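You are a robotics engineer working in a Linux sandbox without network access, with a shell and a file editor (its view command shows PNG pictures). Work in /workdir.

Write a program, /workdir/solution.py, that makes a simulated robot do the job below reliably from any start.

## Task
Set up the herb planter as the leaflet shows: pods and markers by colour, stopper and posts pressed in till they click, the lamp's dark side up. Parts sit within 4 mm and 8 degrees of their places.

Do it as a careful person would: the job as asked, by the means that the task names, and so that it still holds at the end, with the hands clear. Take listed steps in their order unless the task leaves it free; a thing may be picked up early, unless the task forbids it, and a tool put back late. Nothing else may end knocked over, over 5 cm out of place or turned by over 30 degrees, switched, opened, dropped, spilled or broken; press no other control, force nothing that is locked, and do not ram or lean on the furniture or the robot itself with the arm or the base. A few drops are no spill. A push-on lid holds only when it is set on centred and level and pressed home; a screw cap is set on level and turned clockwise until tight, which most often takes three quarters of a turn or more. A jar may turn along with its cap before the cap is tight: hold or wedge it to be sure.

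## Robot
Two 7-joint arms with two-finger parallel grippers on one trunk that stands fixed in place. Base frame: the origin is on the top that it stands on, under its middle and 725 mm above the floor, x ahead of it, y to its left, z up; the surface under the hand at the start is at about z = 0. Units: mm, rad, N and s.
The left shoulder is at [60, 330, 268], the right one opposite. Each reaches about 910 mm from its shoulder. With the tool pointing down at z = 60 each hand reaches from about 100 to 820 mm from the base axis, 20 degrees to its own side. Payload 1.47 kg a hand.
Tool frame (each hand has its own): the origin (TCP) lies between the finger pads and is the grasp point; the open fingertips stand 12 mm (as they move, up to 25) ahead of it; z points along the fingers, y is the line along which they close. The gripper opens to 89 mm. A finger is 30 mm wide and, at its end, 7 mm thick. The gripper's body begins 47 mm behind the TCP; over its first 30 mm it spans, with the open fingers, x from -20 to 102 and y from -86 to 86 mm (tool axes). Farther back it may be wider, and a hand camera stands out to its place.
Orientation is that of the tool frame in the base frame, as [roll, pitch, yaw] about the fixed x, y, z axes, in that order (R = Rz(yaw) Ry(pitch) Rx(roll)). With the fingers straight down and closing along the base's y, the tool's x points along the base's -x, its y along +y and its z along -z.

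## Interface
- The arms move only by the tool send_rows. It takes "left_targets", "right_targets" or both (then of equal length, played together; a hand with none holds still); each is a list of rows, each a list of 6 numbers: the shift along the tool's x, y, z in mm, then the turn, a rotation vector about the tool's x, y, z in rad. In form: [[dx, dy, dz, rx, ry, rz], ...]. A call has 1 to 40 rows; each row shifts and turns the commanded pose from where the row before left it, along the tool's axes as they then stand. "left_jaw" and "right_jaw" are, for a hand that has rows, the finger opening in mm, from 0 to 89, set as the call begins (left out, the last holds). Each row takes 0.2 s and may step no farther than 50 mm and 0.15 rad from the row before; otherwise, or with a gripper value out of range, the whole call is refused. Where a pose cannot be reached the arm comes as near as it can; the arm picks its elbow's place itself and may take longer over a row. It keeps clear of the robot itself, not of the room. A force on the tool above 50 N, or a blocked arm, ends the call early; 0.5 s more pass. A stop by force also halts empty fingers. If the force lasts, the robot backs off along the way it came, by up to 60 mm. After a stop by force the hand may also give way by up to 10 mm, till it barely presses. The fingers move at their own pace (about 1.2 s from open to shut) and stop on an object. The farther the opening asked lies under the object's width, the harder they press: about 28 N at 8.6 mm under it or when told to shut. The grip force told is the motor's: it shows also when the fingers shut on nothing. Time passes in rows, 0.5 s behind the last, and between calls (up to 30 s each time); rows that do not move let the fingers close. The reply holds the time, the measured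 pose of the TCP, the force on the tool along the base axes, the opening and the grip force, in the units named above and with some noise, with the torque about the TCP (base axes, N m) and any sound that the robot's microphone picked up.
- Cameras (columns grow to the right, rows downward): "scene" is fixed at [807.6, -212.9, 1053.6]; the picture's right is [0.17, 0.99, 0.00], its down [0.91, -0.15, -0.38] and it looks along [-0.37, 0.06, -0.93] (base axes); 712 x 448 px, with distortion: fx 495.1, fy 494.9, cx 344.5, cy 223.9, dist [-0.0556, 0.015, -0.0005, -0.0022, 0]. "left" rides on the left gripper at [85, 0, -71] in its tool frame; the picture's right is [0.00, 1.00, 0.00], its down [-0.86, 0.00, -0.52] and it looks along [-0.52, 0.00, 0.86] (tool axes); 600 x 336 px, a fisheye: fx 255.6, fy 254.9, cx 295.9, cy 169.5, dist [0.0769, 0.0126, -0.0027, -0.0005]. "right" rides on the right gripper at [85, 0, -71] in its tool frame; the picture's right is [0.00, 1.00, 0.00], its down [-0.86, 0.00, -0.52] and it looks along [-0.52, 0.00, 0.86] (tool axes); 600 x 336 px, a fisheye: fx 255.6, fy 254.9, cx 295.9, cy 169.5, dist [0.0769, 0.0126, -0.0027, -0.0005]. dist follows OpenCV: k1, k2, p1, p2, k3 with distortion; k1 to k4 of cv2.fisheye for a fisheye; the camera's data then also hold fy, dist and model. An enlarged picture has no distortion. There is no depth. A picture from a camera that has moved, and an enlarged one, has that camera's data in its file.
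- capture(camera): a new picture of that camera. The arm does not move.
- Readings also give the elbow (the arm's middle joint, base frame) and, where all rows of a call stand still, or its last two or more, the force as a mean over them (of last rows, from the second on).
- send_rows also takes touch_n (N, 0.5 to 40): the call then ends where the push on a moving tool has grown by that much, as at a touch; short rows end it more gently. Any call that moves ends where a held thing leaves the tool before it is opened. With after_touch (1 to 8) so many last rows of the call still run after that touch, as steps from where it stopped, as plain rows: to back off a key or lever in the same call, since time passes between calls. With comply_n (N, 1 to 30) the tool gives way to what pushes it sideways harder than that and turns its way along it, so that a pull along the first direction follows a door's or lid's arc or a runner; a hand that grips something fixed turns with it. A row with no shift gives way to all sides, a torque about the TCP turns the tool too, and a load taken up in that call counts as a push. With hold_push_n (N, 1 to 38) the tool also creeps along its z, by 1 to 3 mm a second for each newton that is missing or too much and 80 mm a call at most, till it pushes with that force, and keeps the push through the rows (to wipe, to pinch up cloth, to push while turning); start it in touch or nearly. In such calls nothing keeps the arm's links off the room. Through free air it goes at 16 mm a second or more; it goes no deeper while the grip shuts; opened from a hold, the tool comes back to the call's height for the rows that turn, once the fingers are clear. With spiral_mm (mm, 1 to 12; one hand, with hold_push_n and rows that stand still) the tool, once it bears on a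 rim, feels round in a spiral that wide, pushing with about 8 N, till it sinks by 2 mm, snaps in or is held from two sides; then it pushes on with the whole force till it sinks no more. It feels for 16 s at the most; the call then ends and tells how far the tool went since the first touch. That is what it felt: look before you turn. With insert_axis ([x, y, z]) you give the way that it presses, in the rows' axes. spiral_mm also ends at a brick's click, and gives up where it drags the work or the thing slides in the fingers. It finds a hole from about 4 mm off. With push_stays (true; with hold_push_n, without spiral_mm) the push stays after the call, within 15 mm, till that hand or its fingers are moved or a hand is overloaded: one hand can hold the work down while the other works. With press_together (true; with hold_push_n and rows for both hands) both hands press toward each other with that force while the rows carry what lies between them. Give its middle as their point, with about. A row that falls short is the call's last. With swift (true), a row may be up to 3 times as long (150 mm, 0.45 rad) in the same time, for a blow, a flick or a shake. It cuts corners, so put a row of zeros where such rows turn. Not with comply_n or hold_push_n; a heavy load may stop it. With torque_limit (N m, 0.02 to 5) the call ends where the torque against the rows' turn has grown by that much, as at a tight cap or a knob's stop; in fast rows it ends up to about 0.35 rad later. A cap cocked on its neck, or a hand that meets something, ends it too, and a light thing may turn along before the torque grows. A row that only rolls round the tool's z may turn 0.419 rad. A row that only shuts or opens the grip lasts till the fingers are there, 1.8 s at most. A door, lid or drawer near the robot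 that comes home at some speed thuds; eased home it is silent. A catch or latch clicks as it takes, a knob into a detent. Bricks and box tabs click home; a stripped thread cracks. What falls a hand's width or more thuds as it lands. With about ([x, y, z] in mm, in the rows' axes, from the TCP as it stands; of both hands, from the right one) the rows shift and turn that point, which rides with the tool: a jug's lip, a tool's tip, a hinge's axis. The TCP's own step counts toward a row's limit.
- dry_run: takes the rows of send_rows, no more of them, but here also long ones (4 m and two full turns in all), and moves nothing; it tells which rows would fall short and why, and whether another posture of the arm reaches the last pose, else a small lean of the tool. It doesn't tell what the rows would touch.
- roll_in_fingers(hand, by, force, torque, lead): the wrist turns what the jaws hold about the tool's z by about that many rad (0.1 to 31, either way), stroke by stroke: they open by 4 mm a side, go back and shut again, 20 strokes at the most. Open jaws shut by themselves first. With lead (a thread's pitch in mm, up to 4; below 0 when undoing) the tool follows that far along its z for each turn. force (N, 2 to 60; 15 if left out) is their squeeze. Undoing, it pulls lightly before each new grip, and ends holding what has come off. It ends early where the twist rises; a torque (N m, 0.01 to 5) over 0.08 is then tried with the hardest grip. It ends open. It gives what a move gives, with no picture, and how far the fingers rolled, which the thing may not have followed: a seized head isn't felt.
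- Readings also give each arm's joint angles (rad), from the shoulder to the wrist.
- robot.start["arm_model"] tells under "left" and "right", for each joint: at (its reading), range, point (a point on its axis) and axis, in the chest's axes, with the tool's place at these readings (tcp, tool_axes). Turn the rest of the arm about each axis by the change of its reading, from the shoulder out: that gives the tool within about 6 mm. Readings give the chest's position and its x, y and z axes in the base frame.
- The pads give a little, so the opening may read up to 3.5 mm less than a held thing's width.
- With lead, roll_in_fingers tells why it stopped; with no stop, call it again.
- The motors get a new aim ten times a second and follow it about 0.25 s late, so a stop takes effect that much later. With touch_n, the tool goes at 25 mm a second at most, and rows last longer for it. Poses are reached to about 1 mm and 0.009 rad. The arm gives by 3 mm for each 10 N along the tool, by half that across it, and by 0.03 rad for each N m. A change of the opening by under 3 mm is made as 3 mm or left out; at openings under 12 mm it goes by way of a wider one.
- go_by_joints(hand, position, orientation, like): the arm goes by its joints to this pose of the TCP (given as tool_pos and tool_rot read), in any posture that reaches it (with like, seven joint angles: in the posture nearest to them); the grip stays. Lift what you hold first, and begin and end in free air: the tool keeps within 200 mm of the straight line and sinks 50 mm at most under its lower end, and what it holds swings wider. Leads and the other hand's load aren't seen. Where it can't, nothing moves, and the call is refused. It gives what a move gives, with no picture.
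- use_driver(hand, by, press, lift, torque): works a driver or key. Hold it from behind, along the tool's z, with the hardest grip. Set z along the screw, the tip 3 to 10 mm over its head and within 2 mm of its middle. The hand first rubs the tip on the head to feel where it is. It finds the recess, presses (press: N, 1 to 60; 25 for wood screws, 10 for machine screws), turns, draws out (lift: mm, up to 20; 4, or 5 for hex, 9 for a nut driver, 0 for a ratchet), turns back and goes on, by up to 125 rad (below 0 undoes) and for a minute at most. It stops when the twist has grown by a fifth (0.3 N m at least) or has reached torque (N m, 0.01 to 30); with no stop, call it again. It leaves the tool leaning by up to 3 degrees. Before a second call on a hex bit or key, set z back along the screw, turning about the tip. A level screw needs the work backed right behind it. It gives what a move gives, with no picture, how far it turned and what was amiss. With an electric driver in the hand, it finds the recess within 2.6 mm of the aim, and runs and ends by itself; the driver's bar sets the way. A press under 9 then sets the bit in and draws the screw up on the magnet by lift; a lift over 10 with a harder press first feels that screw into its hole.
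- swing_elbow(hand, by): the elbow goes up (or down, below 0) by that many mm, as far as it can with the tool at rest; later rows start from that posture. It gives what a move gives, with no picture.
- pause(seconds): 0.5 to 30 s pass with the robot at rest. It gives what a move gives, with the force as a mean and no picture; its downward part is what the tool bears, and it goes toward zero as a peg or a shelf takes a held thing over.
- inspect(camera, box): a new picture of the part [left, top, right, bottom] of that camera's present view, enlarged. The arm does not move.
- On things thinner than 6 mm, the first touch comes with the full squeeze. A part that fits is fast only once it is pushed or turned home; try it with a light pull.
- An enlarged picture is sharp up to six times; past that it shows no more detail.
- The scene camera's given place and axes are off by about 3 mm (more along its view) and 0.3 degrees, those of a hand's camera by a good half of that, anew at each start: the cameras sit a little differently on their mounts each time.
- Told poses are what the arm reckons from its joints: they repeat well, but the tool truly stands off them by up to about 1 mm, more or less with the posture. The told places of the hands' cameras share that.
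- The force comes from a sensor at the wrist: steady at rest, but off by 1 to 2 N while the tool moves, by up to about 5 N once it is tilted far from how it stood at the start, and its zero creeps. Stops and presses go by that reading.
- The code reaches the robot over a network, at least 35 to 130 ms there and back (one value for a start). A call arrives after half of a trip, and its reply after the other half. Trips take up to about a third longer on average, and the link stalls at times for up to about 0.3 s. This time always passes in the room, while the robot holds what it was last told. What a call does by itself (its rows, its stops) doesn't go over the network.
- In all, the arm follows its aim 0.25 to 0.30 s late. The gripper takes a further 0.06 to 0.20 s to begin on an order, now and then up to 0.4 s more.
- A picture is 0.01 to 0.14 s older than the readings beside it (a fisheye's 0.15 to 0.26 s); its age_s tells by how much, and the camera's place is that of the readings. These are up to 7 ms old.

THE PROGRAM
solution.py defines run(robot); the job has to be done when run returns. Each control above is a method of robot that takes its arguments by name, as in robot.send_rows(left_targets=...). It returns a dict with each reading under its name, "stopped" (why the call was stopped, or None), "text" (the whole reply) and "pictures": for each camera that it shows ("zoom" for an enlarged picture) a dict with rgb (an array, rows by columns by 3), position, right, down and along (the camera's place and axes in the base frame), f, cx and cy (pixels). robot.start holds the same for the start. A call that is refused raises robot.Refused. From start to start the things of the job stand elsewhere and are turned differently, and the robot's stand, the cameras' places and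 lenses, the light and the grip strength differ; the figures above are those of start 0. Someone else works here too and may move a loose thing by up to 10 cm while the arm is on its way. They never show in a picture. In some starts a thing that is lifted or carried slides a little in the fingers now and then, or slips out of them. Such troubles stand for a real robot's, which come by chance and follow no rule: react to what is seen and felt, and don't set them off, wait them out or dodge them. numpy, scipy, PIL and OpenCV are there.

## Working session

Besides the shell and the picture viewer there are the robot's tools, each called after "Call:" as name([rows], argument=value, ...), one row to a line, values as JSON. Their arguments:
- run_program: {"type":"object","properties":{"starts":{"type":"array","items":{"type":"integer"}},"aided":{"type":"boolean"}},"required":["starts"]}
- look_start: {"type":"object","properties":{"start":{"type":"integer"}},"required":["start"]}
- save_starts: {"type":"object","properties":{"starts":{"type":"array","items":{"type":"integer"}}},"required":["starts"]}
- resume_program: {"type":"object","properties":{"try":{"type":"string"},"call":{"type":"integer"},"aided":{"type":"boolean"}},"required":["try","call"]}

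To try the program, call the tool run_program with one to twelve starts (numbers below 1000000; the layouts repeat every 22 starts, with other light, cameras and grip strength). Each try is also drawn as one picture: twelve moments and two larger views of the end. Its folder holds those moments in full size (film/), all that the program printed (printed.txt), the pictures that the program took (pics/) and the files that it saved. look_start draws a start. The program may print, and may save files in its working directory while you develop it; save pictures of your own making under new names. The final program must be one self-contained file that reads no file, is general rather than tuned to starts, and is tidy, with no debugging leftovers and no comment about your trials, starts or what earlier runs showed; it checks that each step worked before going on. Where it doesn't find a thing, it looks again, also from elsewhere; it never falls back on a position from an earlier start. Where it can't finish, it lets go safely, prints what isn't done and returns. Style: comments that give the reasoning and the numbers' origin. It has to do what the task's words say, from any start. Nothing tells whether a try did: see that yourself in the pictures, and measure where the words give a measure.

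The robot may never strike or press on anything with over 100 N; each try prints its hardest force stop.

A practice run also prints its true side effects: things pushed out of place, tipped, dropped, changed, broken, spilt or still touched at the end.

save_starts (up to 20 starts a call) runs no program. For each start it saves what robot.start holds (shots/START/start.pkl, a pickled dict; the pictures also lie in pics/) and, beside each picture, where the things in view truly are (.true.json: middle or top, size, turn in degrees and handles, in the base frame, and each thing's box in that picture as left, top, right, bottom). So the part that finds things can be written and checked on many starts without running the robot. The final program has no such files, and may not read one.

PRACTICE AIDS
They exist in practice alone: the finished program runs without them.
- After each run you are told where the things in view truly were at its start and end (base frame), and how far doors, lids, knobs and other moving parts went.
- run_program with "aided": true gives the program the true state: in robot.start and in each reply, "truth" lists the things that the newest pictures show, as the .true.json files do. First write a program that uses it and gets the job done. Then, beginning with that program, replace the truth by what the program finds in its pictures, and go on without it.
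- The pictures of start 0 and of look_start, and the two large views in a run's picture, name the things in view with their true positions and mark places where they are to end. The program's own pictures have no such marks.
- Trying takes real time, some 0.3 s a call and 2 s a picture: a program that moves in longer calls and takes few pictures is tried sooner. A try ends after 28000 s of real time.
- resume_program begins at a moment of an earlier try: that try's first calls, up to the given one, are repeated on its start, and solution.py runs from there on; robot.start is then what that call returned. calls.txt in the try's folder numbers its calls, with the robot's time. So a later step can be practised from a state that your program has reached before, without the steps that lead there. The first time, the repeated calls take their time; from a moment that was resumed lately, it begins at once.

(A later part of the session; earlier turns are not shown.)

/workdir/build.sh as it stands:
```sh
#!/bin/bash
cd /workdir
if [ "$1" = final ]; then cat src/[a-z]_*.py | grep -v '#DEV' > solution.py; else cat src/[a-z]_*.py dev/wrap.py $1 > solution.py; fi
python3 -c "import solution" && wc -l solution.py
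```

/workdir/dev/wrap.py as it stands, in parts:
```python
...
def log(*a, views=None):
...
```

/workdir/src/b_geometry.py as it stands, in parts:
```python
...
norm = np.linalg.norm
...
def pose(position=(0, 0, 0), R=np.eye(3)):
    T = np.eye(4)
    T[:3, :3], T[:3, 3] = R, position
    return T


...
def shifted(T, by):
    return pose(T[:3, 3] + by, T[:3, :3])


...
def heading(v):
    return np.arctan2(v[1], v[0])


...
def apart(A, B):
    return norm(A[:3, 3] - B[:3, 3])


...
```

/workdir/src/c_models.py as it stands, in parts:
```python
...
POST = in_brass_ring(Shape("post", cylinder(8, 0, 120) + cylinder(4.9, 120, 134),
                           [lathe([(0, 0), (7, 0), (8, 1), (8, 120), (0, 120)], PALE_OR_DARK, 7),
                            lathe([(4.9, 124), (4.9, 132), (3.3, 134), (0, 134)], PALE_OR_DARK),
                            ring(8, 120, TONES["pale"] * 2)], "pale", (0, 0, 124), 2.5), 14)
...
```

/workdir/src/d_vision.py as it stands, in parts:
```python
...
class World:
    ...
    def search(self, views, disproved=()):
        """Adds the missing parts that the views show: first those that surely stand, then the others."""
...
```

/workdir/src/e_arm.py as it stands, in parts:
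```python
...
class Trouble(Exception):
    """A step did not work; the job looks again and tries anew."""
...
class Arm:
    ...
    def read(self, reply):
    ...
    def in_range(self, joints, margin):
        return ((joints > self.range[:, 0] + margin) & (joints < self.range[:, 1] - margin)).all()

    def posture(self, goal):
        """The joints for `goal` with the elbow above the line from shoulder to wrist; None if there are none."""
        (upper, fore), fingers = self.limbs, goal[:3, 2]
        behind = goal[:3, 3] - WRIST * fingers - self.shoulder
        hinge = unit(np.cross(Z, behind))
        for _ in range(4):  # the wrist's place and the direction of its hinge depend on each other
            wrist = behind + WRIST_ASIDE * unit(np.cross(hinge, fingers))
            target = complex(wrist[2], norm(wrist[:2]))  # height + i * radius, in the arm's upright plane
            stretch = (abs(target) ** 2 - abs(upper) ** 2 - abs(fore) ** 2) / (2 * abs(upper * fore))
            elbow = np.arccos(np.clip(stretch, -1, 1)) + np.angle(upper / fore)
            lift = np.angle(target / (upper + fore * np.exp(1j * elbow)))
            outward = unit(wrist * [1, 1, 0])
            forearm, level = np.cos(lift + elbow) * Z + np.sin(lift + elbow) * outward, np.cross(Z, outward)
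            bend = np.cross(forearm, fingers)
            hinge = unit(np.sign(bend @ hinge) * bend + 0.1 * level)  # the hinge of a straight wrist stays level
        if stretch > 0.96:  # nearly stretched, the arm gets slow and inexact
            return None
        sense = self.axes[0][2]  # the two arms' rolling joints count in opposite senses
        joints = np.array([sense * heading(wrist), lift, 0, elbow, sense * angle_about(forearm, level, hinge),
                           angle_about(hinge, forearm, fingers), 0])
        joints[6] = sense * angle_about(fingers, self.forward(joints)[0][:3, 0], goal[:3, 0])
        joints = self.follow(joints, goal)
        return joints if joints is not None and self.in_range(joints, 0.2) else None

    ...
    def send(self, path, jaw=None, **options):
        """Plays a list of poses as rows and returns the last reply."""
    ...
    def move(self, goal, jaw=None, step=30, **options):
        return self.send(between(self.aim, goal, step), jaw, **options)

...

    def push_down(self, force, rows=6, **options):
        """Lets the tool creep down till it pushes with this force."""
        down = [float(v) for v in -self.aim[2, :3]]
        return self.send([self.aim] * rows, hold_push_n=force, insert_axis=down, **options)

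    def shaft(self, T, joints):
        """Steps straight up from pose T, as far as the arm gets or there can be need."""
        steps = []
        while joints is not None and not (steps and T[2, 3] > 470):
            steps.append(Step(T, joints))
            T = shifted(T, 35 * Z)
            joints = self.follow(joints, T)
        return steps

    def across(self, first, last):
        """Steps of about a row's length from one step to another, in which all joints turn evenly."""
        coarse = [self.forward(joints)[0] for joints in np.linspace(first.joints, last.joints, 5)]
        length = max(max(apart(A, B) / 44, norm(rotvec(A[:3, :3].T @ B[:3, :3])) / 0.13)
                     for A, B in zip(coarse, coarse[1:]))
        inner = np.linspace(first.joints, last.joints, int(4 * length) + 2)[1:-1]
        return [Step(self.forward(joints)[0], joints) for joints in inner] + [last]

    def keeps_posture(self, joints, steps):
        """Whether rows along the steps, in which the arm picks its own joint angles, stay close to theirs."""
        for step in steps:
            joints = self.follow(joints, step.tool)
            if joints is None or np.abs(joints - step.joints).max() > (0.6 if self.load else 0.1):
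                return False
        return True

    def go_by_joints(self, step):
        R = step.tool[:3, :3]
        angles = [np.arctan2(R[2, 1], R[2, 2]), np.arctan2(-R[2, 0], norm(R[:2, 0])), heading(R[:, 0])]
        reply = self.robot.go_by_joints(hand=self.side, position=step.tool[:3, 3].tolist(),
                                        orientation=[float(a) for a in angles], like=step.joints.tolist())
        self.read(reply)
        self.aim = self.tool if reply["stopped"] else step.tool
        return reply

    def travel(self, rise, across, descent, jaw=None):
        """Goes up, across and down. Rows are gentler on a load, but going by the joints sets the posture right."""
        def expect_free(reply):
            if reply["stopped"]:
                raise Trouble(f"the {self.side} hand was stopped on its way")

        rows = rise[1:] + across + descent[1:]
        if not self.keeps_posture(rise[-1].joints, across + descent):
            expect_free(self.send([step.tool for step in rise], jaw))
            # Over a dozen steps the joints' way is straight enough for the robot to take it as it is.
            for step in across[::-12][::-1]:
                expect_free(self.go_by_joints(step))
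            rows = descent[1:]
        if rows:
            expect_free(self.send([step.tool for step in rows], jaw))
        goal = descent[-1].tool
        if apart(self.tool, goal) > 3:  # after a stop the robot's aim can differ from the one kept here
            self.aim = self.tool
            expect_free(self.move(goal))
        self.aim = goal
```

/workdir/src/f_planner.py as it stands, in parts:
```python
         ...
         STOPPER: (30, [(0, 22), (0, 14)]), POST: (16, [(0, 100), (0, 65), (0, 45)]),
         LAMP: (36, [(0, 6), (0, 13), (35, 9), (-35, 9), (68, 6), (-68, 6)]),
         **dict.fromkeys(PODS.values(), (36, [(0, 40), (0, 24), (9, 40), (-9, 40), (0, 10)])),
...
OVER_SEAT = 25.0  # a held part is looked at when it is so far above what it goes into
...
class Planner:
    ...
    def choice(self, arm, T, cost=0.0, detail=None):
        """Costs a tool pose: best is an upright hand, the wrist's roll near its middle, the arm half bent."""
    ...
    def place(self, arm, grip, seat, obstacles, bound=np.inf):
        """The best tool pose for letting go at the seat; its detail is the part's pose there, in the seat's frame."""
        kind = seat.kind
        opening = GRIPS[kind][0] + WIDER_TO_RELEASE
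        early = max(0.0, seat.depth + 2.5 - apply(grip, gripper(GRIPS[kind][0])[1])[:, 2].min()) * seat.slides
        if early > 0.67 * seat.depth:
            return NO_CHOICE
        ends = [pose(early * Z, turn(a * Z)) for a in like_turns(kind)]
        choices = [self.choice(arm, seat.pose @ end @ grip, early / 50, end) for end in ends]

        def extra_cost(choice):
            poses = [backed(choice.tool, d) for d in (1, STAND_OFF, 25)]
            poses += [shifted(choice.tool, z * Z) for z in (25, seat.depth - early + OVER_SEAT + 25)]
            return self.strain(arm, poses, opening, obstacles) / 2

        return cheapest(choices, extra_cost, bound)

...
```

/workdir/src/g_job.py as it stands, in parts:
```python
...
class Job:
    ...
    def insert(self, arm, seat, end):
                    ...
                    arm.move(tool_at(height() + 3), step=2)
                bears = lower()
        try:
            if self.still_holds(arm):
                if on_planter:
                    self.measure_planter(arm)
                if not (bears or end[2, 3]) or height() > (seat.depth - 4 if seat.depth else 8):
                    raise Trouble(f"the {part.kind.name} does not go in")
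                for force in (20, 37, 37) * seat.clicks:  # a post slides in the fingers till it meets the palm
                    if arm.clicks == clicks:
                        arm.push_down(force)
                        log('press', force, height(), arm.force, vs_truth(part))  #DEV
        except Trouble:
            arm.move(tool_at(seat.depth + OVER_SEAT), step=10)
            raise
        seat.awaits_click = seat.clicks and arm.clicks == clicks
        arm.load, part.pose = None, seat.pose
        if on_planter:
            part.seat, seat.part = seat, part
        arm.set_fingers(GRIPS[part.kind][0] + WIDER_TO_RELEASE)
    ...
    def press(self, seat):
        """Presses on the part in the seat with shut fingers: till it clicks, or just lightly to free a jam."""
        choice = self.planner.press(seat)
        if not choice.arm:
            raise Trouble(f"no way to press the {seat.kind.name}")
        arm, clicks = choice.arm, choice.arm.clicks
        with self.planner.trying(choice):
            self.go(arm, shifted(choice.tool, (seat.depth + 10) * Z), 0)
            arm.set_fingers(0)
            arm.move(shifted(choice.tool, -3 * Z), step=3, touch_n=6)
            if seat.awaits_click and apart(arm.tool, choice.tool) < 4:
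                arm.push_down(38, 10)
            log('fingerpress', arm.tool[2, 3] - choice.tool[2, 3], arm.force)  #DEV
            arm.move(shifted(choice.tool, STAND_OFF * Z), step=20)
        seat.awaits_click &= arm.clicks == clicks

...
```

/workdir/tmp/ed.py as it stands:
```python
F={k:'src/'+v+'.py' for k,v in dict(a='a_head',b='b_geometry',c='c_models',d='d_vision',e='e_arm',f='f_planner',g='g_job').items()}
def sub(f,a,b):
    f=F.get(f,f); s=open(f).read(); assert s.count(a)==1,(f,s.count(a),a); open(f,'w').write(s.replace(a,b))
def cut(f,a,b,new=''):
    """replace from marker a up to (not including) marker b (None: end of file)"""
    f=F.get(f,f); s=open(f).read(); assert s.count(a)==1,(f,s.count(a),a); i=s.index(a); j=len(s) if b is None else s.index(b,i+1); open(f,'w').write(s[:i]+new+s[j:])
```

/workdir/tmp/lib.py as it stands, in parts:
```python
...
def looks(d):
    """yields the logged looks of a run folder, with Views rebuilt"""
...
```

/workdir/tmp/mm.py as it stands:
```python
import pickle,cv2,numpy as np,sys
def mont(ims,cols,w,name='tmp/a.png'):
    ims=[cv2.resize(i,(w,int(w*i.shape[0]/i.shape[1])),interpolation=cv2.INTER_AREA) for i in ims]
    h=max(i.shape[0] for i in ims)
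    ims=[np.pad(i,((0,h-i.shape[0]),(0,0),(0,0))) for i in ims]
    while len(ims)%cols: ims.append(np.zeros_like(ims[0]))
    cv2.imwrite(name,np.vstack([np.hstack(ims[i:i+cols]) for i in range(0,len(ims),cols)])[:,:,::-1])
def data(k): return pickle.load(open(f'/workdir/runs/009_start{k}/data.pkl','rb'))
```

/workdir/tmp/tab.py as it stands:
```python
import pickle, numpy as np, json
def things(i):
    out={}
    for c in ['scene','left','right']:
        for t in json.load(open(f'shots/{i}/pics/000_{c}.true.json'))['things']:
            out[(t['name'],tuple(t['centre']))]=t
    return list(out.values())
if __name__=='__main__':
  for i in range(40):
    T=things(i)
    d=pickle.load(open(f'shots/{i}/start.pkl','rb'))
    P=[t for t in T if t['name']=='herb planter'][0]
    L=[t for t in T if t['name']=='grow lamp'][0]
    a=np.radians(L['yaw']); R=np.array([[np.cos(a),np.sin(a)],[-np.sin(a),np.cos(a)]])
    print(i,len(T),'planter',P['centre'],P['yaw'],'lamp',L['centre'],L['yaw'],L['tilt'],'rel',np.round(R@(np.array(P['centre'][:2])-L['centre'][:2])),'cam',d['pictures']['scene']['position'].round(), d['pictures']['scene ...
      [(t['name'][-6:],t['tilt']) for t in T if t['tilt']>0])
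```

```bash
cd /workdir && python3 - <<'E'
import re,glob
for f in sorted(glob.glob('runs/01[234]*/calls.log')):
    for l in open(f):
        m=re.search(r"'like': (\[.*?\])",l)
        if m and eval(m[1])[5]<.35: print(f[5:16],l[:230].strip())
E
sed -n '44,56p' runs/014_start9/log.txt | cut -c1-200; sed -n '174,192p' runs/014_start9/calls.log | grep -v inspect| cut -c1-200; grep -h POSTURE runs/014*/log.txt | wc -l;  grep -h POSTURE runs/014*/log.txt | cut -d' ' -f4- | sort | head -20
```

```text
014_start13 76 123.4 go_by_joints {'hand': 'left', 'position': [821.96, 106.87, 143.54], 'orientation': [3.14, -0.79, -0.48], 'like': [0.25, 0.84, 0.07, 1.38, 0.56, 0.17, -0.72]}
014_start13 91 148.0 go_by_joints {'hand': 'left', 'position': [809.64, 96.18, 136.61], 'orientation': [2.5, -0.08, 1.07], 'like': [0.29, 0.84, 0.01, 1.34, 0.16, 0.32, 1.21]}
014_start13 92 151.0 go_by_joints {'hand': 'left', 'position': [821.89, 107.1, 143.54], 'orientation': [3.14, -0.79, -0.48], 'like': [0.25, 0.84, 0.07, 1.38, 0.56, 0.17, -0.72]}
014_start13 106 169.1 go_by_joints {'hand': 'left', 'position': [861.96, 111.23, 168.03], 'orientation': [-3.1, -0.77, -0.46], 'like': [0.28, 0.96, -0.02, 1.12, 0.34, 0.31, -0.45]}
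014_start13 107 172.9 go_by_joints {'hand': 'left', 'position': [538.19, 237.46, 174.92], 'orientation': [-3.14, -0.78, -0.29], 'like': [0.02, -0.04, -0.03, 2.68, -0.71, -0.32, 0.46]}
014_start13 121 188.3 go_by_joints {'hand': 'left', 'position': [627.7, 320.07, 155.35], 'orientation': [-2.87, -0.58, -0.49], 'like': [-0.12, 0.18, 0.11, 2.36, -0.19, -0.02, -0.23]}
014_start13 136 210.1 go_by_joints {'hand': 'left', 'position': [796.98, 366.91, 204.01], 'orientation': [-2.54, -0.45, -0.85], 'like': [-0.09, 0.56, 0.03, 1.66, -0.38, 0.2, -0.44]}
014_start18 80 126.1 go_by_joints {'hand': 'left', 'position': [846.47, 238.82, 131.54], 'orientation': [3.14, -0.79, -0.18], 'like': [0.07, 0.85, 0.07, 1.44, 0.13, 0.07, -0.22]}
014_start18 94 145.1 go_by_joints {'hand': 'left', 'position': [846.35, 234.76, 114.32], 'orientation': [-2.47, -0.05, -1.63], 'like': [0.11, 0.9, 0.01, 1.34, -0.03, 0.23, -1.47]}
014_start18 95 147.6 go_by_joints {'hand': 'left', 'position': [845.4, 234.73, 96.54], 'orientation': [3.14, -0.79, -0.11], 'like': [0.14, 0.92, -0.02, 1.43, -0.0, 0.0, 0.03]}
014_start18 135 192.2 go_by_joints {'hand': 'left', 'position': [621.74, 294.57, 159.88], 'orientation': [-2.81, -0.64, -0.59], 'like': [-0.1, 0.19, -0.0, 2.32, -1.04, -0.12, 0.5]}
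014_start18 156 227.3 go_by_joints {'hand': 'left', 'position': [306.79, -1.95, 94.8], 'orientation': [-2.87, -0.25, -1.64], 'like': [3.01, 0.19, -1.95, 2.72, 0.52, 0.15, -1.02]}
014_start18 210 300.5 go_by_joints {'hand': 'left', 'position': [645.75, 2.19, 259.44], 'orientation': [2.41, -0.64, 0.41], 'like': [0.54, 0.3, 0.1, 1.95, 1.11, -0.08, -0.37]}
014_start2/ 116 167.0 go_by_joints {'hand': 'left', 'position': [260.86, -198.59, 246.38], 'orientation': [2.55, 0.09, 0.5], 'like': [1.21, -0.02, 0.0, 2.27, 0.0, 0.29, 1.73]}
014_start2/ 150 217.8 go_by_joints {'hand': 'left', 'position': [522.97, 414.49, 144.55], 'orientation': [2.78, -0.4, 1.08], 'like': [-0.24, -0.08, 0.01, 2.62, -0.46, 0.07, 1.22]}
014_start2/ 151 219.8 go_by_joints {'hand': 'left', 'position': [456.95, 381.15, 119.67], 'orientation': [-3.14, -0.78, -0.5], 'like': [-0.73, 0.18, 0.02, 2.63, -1.56, -0.72, 0.48]}
014_start6/ 114 162.1 go_by_joints {'hand': 'right', 'position': [746.48, -404.19, 129.5], 'orientation': [2.54, 0.06, 1.55], 'like': [-0.11, 0.55, 0.0, 1.84, 0.0, 0.14, -1.68]}
014_start6/ 118 167.6 go_by_joints {'hand': 'right', 'position': [750.37, -404.3, 127.11], 'orientation': [2.56, -0.07, 1.34], 'like': [-0.12, 0.57, 0.01, 1.81, -0.05, 0.17, -1.39]}
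014_start6/ 119 170.2 go_by_joints {'hand': 'right', 'position': [770.9, -404.09, 110.59], 'orientation': [3.14, -0.52, -0.19], 'like': [-0.09, 0.67, -0.01, 1.65, -0.12, 0.3, 0.19]}
014_start6/ 129 183.2 go_by_joints {'hand': 'right', 'position': [505.38, -103.04, 177.85], 'orientation': [3.14, -0.53, 0.79], 'like': [0.49, -0.07, -0.02, 2.46, 0.57, 0.29, -0.83]}
014_start9/ 173 249.1 go_by_joints {'hand': 'right', 'position': [700.06, -25.54, 154.94], 'orientation': [2.78, -0.62, 0.75], 'like': [0.47, 0.56, -0.05, 1.74, -0.78, 0.21, 0.52]}
173 249s TROUBLE it found no way there; nothing moved
185 256s again dome e1 tilt 14/22; post [ 308. -117. 79.] t0.0
185 256s ===== basket
188 264s load s0.72/100 change 0.26 was T[-0.5 0.5 0.8] tilt 0/0 now T[-0.3 0.4 0.7] tilt 0/0
189 264s planter s0.97/107 [-0.05 0.15 -0.04] T[-0.1 0.6 -0. ] tilt 0/0 dyaw 0.0
192 268s down 19.22 19.47 False [ 0.5 -0.8 -0.6] T[ 0.4 -0.2 0.4] tilt 0/0
194 269s planter s0.97/114 [0.06 0.07 0.01] T[-0.1 0.7 -0. ] tilt 0/0 dyaw 0.0
198 273s check s0.85/71 [ 0.43 0.63 -0.24] 0.01 T[ 0.9 -0.4 -0. ] tilt 0/0
198 273s ===== green pod
198 273s plan right 0.73 [ 668.16 -371.53 66.26] [-0. -0. -1.] 54 direct
204 282s measure green pod s0.80/83 moved [-0.62 -0.17 -0. ] T[-0.5 -0.7 -0. ] tilt 0/0
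211 291s last s0.85/77 [-0.19 -0.28 -0.06]
212 292s grip 34.80 26.30 [-0.3 0.1 0.1]
174 250.3 pause {'seconds': 0.6} 
175 255.6 send_rows {'right_targets': 23} 
186 262.5 send_rows {'right_targets': 18} 
187 263.7 pause {'seconds': 0.6} 
190 265.5 send_rows {'right_targets': 2} 
191 266.3 send_rows {'right_targets': 1} 
192 268.1 send_rows {'touch_n': 7, 'right_targets': 6} 
17
[ 0.02 -0.04 -0.03 2.68 -0.71 -0.32 0.46] [-0.19 -0.04 0.16 2.66 -0.8 -0.32 0.55]
[ 0.08 0.04 -0.02 1.66 -0. 1.3 -0.9 ] [-0.19 0.05 0.26 1.65 -0.02 1.31 -0.89]
[ 0.2 0.04 0. 1.93 -0. 1.16 1.6 ] [ 0. 0.05 0.2 1.93 -0.01 1.17 1.61]
[ 0.22 0.03 0. 1.95 -0. 1.16 1.62] [ 0.01 0.04 0.21 1.94 -0.01 1.16 1.63]
[ 0.32 -0.02 0.02 1.75 -0. 1.41 0.49] [ 0.65 -0.02 -0.29 1.75 -0.01 1.41 0.49]
[ 0.32 -0.02 0.02 1.75 -0.01 1.41 0.49] [ 0.64 -0.02 -0.29 1.75 -0.01 1.41 0.49]
[ 0.32 -0.02 0.02 1.75 -0.01 1.41 0.49] [ 0.64 -0.02 -0.29 1.75 -0.01 1.41 0.5 ]
[ 0.33 -0.02 0.01 1.75 -0. 1.41 0.49] [ 0.66 -0.02 -0.3 1.75 -0.01 1.41 0.5 ]
[ 0.33 -0.02 0.02 1.75 -0. 1.41 0.49] [ 0.65 -0.02 -0.3 1.75 -0.01 1.41 0.5 ]
[ 0.59 -0.04 0. 2.07 0. 1.11 0.06] [ 0.25 -0.04 0.33 2.07 0.01 1.11 0.05]
[ 0.64 -0.01 -0. 2.21 0. 0.94 -0.93] [ 0.86 0. -0.22 2.2 0. 0.94 -0.93]
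[ 0.95 0.05 0. 2.14 -0. 0.95 -1.41] [ 0.74 0.05 0.21 2.14 -0.01 0.95 -1.41]
[ 1.19 0.02 0. 1.87 -0. 1.25 -0.38] [ 0.92 0.02 0.27 1.87 -0. 1.25 -0.38]
[ 1.19 0.02 0. 1.87 -0. 1.25 -0.38] [ 0.93 0.02 0.26 1.86 -0.01 1.26 -0.38]
[ 1.19 0.02 0. 1.87 -0. 1.25 -0.38] [ 0.95 0.02 0.24 1.87 -0. 1.25 -0.38]
[ 1.19 0.02 0. 1.87 -0. 1.25 -0.38] [ 0.98 0.02 0.22 1.87 -0.01 1.25 -0.37]
[1.19 0.02 0. 1.87 0. 1.25 1.19] [ 0.94 0.02 0.26 1.87 -0.01 1.26 1.2 ]
```

```bash
cd /workdir && sed -n '143,170p' runs/014_start18/calls.log | grep -v inspect| cut -c1-220; sed -n '33,48p' runs/014_start18/log.txt | cut -c1-200; ls runs/014_start18/ ; sed -n '150,160p' runs/014_start18/calls.txt | cut -c1-300; python3 - <<'E'
exec(open('tmp/lib.py').read())
for l in looks('runs/014_start18'):
    if 135<l.n<185: print(l.n,l.tag,[(a[1][:3,3].round(),a[3]) for a in l.L['arms']][0])
E
```

```text
144 208.1 send_rows {'left_targets': 1, 'left_jaw': 62.0} 
145 210.4 go_by_joints {'hand': 'left', 'position': [550.82, 28.32, 125.38], 'orientation': [2.96, -0.15, -0.05], 'like': [0.52, 0.33, 0.01, 1.99, 0.16, 0.6, 0.35]} 
146 213.1 go_by_joints {'hand': 'left', 'position': [566.18, 27.69, 106.99], 'orientation': [3.14, -0.28, -1.55], 'like': [0.45, 0.45, 0.02, 1.85, 0.36, 0.74, -1.34]} 
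147 214.3 pause {'seconds': 0.6} 
149 215.8 send_rows {'left_targets': 1} 
150 218.2 send_rows {'touch_n': 7, 'left_targets': 2} 
151 219.4 pause {'seconds': 0.6} 
153 220.9 send_rows {'left_targets': 1, 'left_jaw': 32.0} 
154 222.2 send_rows {'left_targets': 3} 
155 223.7 send_rows {'left_targets': 4} 
156 227.3 go_by_joints {'hand': 'left', 'position': [306.79, -1.95, 94.8], 'orientation': [-2.87, -0.25, -1.64], 'like': [3.01, 0.19, -1.95, 2.72, 0.52, 0.15, -1.02]} 
157 228.5 send_rows {'left_targets': 1} 
158 229.7 pause {'seconds': 0.6} 
160 231.3 send_rows {'left_targets': 2} 
161 232.2 send_rows {'left_targets': 1} 
162 233.2 send_rows {'left_targets': 1} 
163 234.5 send_rows {'touch_n': 3, 'left_targets': 4} stopped in row 3 (left hand): the force on the tool changed by as much as was asked; the commanded pose now lies on the row's line, as far along as the tool got
164 235.7 pause {'seconds': 0.6} 
165 236.9 send_rows {'left_targets': 1, 'left_jaw': 54.0} 
166 238.9 send_rows {'left_targets': 4} 
167 240.5 send_rows {'left_targets': 1, 'left_jaw': 80.0} 
168 242.1 go_by_joints {'hand': 'left', 'position': [228.06, -76.79, 103.12], 'orientation': [2.95, -0.14, -1.53], 'like': [2.35, 0.27, -1.28, 2.33, 0.71, 0.82, -0.97]} 
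169 245.3 go_by_joints {'hand': 'left', 'position': [310.22, -5.39, 462.0], 'orientation': [3.14, -0.0, -1.05], 'like': [0.93, -0.11, -0.0, 1.49, -0.0, 1.77, -0.12]} 
170 248.6 send_rows {'left_targets': 9, 'left_jaw': 80.0} 
143 201s measure basket s0.70/141 moved [0.23 0.74 0.47] T[-0.4 0. 0.1] tilt 89/90
143 201s plan left 1.06 [566.53 6.78 34.96] [ 0. -0.28 -0.96] 62 STAGE
148 214s measure basket s0.71/212 moved [0.07 0.08 0.21] T[-0.3 0.1 0.3] tilt 90/90
152 219s last s0.61/105 [ 0.21 -0.4 -0.37]
153 221s grip 42.90 26.50 [0. 0.2 0.4]
159 230s load s0.73/86 change 0.75 was T[0.3 0.6 1.4] tilt 90/90 now T[0.4 0.3 1. ] tilt 91/90
163 234s down 0.00 0.51 True [-0.1 0.1 0.6] T[ 0.1 -0.1 0.5] tilt 90/90
177 255s measure basket s0.74/175 moved [ 1.8 -0.12 -0.06] T[ 0. 0.5 -0.1] tilt 89/90
177 255s plan left 2.72 [311.88 -26.79 31.93] [ 0. 0.69 -0.72] 62 direct
183 263s measure basket s0.69/288 moved [-0.04 -0.01 0.28] T[-0. 0.5 0.2] tilt 90/90
187 268s last s0.46/82 [ 0.84 -0.86 0.04]
188 270s grip 44.10 27.70 [-0.8 -0.7 0.7]
193 282s load s0.56/72 change 6.15 was T[-1.7 -0.8 -0.2] tilt 0/1 now T[-1.3 -0.6 -6.3] tilt 0/1
196 285s load s0.57/72 change 0.03 was T[-1.5 -0.5 -6.2] tilt 0/1 now T[-1.5 -0.5 -6.2] tilt 0/1
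197 285s planter s0.98/111 [-0.06 -0.06 0.55] T[-0.4 -0.1 0.2] tilt 0/0 dyaw -0.2
202 291s down 12.83 13.63 False [-0.5 -1.2 -0.3] T[-1. -0.1 -6.2] tilt 0/1
calls.log
calls.txt
film
film.png
log.txt
looks.pkl
pics
printed.txt
solution.py
150 218.2 s send_rows
151 219.4 s pause
152 219.5 s inspect
153 220.9 s send_rows
154 222.2 s send_rows
155 223.7 s send_rows
156 227.3 s go_by_joints
157 228.5 s send_rows
158 229.7 s pause
159 229.7 s inspect
160 231.3 s send_rows
138 measure (array([536.,  22., 141.]), array([ 0.58,  0.25, -0.01,  2.1 ,  0.  ,  0.5 ,  1.62]))
148 measure (array([566.,  28., 108.]), array([ 0.46,  0.45,  0.01,  1.84,  0.36,  0.75, -1.34]))
152 last (array([567.,   7.,  36.]), array([ 0.48,  0.62,  0.04,  1.81,  0.36,  0.61, -1.33]))
159 load (array([307.,  -2.,  60.]), array([ 2.12,  0.11, -1.06,  2.73,  0.42,  0.  , -0.95]))
172 measure (array([288.,  24., 142.]), array([ 0.93, -0.34, -0.  ,  2.76, -0.01,  0.42, -1.68]))
183 measure (array([311., -79.,  87.]), array([ 1.17,  0.79, -0.  ,  1.36, -0.28,  1.7 , -0.34]))
```

```bash
cd /workdir && cat > dev/x2.py <<'E'
def _run(robot):
    d = dict(robot.start); print(list(d))
    aim = None
    for f in (20, 37, 37):
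        r = robot.send_rows(right_targets=[[0]*6]*6, hold_push_n=f, comply_n=1.5)
        print(f, r['right_tool_pos'], r['right_tool_rot'], r['right_contact_force'], r['right_moment'], [l for l in r['text'].split('\n') if 'heard' in l or 'stop' in l])
E
./build.sh dev/x2.py; sed -n '529,534p' runs/014_start9/calls.txt; grep -h " press " runs/014*/log.txt | cut -d' ' -f3-9 | awk '{print $2,$3,$4,$5,$6,$7}' | head -40 | paste - - - 
```

```text
1870 solution.py
529 697.1 s send_rows
530 698.3 s pause
531 698.4 s inspect
532 700.2 s send_rows
533 702.0 s send_rows
534 703.9 s send_rows
20 1.16 [-12. 1.2 19.8] T[-0.4	37 -3.84 [-17.8 1.5 35.1] T[	20 0.95 [-5. 0.6 19.2] T[-38.9
37 -17.03 [-4.8 1.6 25.4] T[-36.1	20 0.01 [-6. 5. 18.2] T[0.4	20 -0.01 [-12.3 1.3 20. ]
20 -0.35 [-4.5 0.2 19.5] T[-37.8	37 -20.94 [-5.5 -0.5 22.7] T[-36.7	20 -0.44 [-7. 1. 21.] T[-0.
20 -0.17 [-11.5 -3. 20.3] T[0.2	20 0.26 [-3.8 -1. 19.9] T[	37 -20.43 [-2.8 -2.8 22.6] T[
20 0.17 [-8.9 9.7 19.9] T[	37 -4.62 [-12.4 13.1 34.2] T[	20 -0.47 [-0.3 3.4 18.7] T[107.4
37 -21.15 [-0.8 4.2 25. ]	20 -0.90 [-7. 3.1 18.7] T[	20 -0.17 [-12. -1.5 20.1] T[
37 -4.77 [-17.8 -2.5 35.6] T[	20 -0.91 [-1.6 -0.3 18.6] T[	37 -21.29 [-2.2 -0.6 24.8] T[
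20 0.82 [-5. -3.6 20.1] T[	37 -17.18 [-8.7 -3.7 25.1] T[	20 -1.04 [-9.6 -3.8 20. ]
20 0.68 [-3.3 -2.7 19. ]	37 -17.61 [-4.7 -2.5 24.8] T[	20 -0.67 [-14.9 0.1 19.4] T[
20 -0.82 [-6.6 0. 19.9] T[	20 0.34 [-4.3 -2.8 19.6] T[	37 -10.85 [-8. -3.1 34.6] T[
37 -10.94 [-9.2 -3.7 36.8] T[		
```

Call:
resume_program(try="014_start9", call=531)

```text
start 9: the program ran to its end; ended at 701 s after 3 calls; force stops 0; side effects: herb marker chilli is still touched; herb post0 is still touched; picture: runs/015_start9/film.png
truly, at the start (base frame, mm): herb planter middle [552.0, -156.0, 42.0], turned 135.0 degrees; seed basket middle [676.0, -563.0, 22.0], turned 147.0 degrees; green seed pod middle [668.0, -371.0, 36.0], turned 135.0 degrees; seedling dome middle [589.0, -8.0, 27.0], turned -147.0 degrees; green herb marker middle [245.0, -38.0, 52.0], turned 135.0 degrees; seed basket middle [768.0, -366.0, 34.0], turned -158.0 degrees; purple seed pod middle [361.0, -64.0, 36.0], turned 135.0 degrees; seedling dome middle [649.0, -65.0, 27.0], turned -57.0 degrees; purple herb marker middle [332.0, 49.0, 52.0], turned 135.0 degrees; seed basket middle [377.0, -301.0, 22.0], turned 135.0 degrees; red seed pod middle [704.0, -332.0, 36.0], turned 121.0 degrees; seedling dome middle [409.0, 100.0, 31.0], turned 174.0 degrees; red herb marker middle [288.0, 6.0, 52.0], turned 135.0 degrees; grow lamp middle [467.0, -240.0, 59.0], turned 135.0 degrees; filler stopper middle [301.0, -53.0, 22.0], turned 135.0 degrees; lamp post middle [573.0, -389.0, 79.0], turned 135.0 degrees
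truly, at the end (base frame, mm): herb planter middle [552.0, -156.0, 42.0], turned 135.0 degrees; seed basket middle [610.0, -196.0, 62.0], turned 153.0 degrees; green seed pod middle [612.0, -196.0, 68.0], turned 140.0 degrees; seedling dome middle [560.0, -147.0, 91.0], turned -166.0 degrees; green herb marker middle [555.0, -201.0, 80.0], turned -45.0 degrees; seed basket middle [561.0, -147.0, 62.0], turned -128.0 degrees; purple seed pod middle [562.0, -147.0, 68.0], turned 140.0 degrees; seedling dome middle [512.0, -98.0, 91.0], turned -103.0 degrees; purple herb marker middle [506.0, -153.0, 80.0], turned -45.0 degrees; seed basket middle [511.0, -97.0, 62.0], turned -44.0 degrees; red seed pod middle [512.0, -97.0, 68.0], turned 132.0 degrees; seedling dome middle [610.0, -196.0, 91.0], turned 130.0 degrees; red herb marker middle [456.0, -102.0, 80.0], turned -45.0 degrees; grow lamp middle [467.0, -240.0, 59.0], turned 135.0 degrees; filler stopper middle [658.0, -230.0, 75.0], turned -169.0 degrees; lamp post middle [441.0, -76.0, 107.0], turned -180.0 degrees
['stopped', 'text', 'time_s', 'left_tool_pos', 'left_tool_rot', 'left_contact_force', 'left_moment', 'left_grip_width', 'left_grip_force', 'left_joint angles', 'left_elbow', 'right_tool_pos', 'right_tool_rot', 'right_contact_force', 'right_moment', 'right_grip_width', 'right_grip_force', 'right_joint angles', 'right_elbow', 'chest position', 'chest axes', '1.82 times; it has an f, cx and cy of its own', 'pictures', 'arm_model']
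20 [444.0, -74.5, 156.1] [3.138, -0.007, 0.787] [-0.6, 0.4, 18.0] [0.05, 0.0, -0.01] []
37 [443.8, -74.3, 144.9] [3.138, 0.0, 0.789] [-5.1, -1.6, 34.2] [-0.32, 0.12, -0.03] ['heard: snap']
37 [442.6, -75.0, 144.6] [3.135, -0.009, 0.789] [-1.3, -1.4, 37.4] [-0.16, 0.05, -0.01] []
```

```bash
cd /workdir && cat > tmp/e1.py <<'E'
exec(open('tmp/ed.py').read())
sub('e','''        if stretch > 0.96:  # nearly stretched, the arm gets slow and inexact
''','''        if stretch > 0.96 or target.imag < 200:  # nearly stretched or folded, the arm gets slow and inexact
''')
sub('e','''        return joints if joints is not None and self.in_range(joints, 0.2) else None''','''        return joints if joints is not None and self.in_range(joints, 0.2) and abs(joints[2]) < 0.5 else None''')
cut('e','    def go_by_joints(self, step):','    def travel(','''    def go_by_joints(self, steps):
        """Goes to the last of the steps by the joints; where the robot refuses that, in two halves."""
        tool, joints = steps[-1]
        angles = [np.arctan2(tool[2, 1], tool[2, 2]), np.arctan2(-tool[2, 0], norm(tool[:2, 0])), heading(tool[:, 0])]
        try:
            reply = self.robot.go_by_joints(hand=self.side, position=tool[:3, 3].tolist(),
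                                            orientation=[float(a) for a in angles], like=joints.tolist())
        except self.robot.Refused:
            log('refused', len(steps), tool[:3, 3], joints)  #DEV
            if len(steps) == 1:
                raise
            self.go_by_joints(steps[:len(steps) // 2])
            return self.go_by_joints(steps[len(steps) // 2:])
        self.read(reply)
        self.aim = self.tool if reply["stopped"] else tool
        self.expect_free(reply)

    def expect_free(self, reply):
        if reply["stopped"]:
            raise Trouble(f"the {self.side} hand was stopped on its way")

''')
cut('e','        def expect_free(reply):','        self.aim = goal\n','''        rows = rise[1:] + across + descent[1:]
        if not self.keeps_posture(rise[-1].joints, across + descent):
            self.expect_free(self.send([step.tool for step in rise], jaw))
            # Over a dozen steps the joints' way is straight enough for the robot to take it as it is.
            for first in range(0, len(across), 12):
                self.go_by_joints(across[first:first + 12])
            rows = descent[1:]
        if rows:
            self.expect_free(self.send([step.tool for step in rows], jaw))
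        goal = descent[-1].tool
        if apart(self.tool, goal) > 3:  # after a stop the robot's aim can differ from the one kept here
            self.aim = self.tool
            self.expect_free(self.move(goal))
''')
sub('f','(35, 9), (-35, 9), (68, 6), (-68, 6)]','(35, 9), (-35, 9), (80, 13), (-80, 13), (95, 13), (-95, 13)]')
sub('f','''            poses += [shifted(choice.tool, z * Z) for z in (25, seat.depth - early + OVER_SEAT + 25)]
''','''            poses += [shifted(choice.tool, z * Z) for z in (*slides, 25, seat.depth - early + OVER_SEAT + 25)]
''')
sub('f','''        ends = [pose(early * Z''','''        slides = (-14, -28) * (kind is POST and seat.clicks)  # pressed, it slides in the fingers up to the palm
        ends = [pose(early * Z''')
sub('g','''                for force in (20, 37, 37) * seat.clicks:  # a post slides in the fingers till it meets the palm
                    if arm.clicks == clicks:
                        arm.push_down(force)
''','''                for force in (20, 38, 38) * seat.clicks:
                    if arm.clicks == clicks:
                        arm.press(force)
''')
sub('g','arm.push_down(38, 10)','arm.press(38, 10)')
sub('e','''    def shaft(self''','''    def press(self, force, rows=6):
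        """Under load the arm bends outward and would jam the part in its hole, so the tool gives way sideways."""
        self.push_down(force, rows, comply_n=2)

    def shaft(self''')
sub('e','def push_down(self, force, rows=6,','def push_down(self, force, rows,')
E
python3 tmp/e1.py && ./build.sh && (python3 tmp/t7.py 0 1 2 3 4 5 6 7 8 9 10 > tmp/a.txt 2>&1 & python3 tmp/t7.py 11 12 13 14 15 16 17 18 19 20 21 > tmp/b.txt 2>&1; wait; cat tmp/a.txt tmp/b.txt | grep '\[\|FAIL\|NOR')
```

```text
1877 solution.py
0 R R R j R[basket 3.0 30/60] R R R R R R R R R R R L R 11.9
2 R R R R[basket 3.6 47/45] R R R R L L L L L R R R R 15.0
9 R R R j R[basket 3.1 30/60] R R R R R R R R R R R R R 25.2
13 L[basket 2.4 30/30] j L[basket 3.9 45/45] j L[basket 3.2 45/45] L L L L L L L L R R L L L L 16.3
17 R R R R[basket 2.8 45/45] R L R L L L[dome 1.2 15/15 shift] L L L L L L L 18.8
18 L[basket 2.3 30/30] j L[basket 3.1 45/45] L L[basket 3.0 30/60] L L L L L j R L L R R L L L L 21.2
19 R R R[basket 3.0 30/60] R R R R R L L L L R R R R 9.6
```

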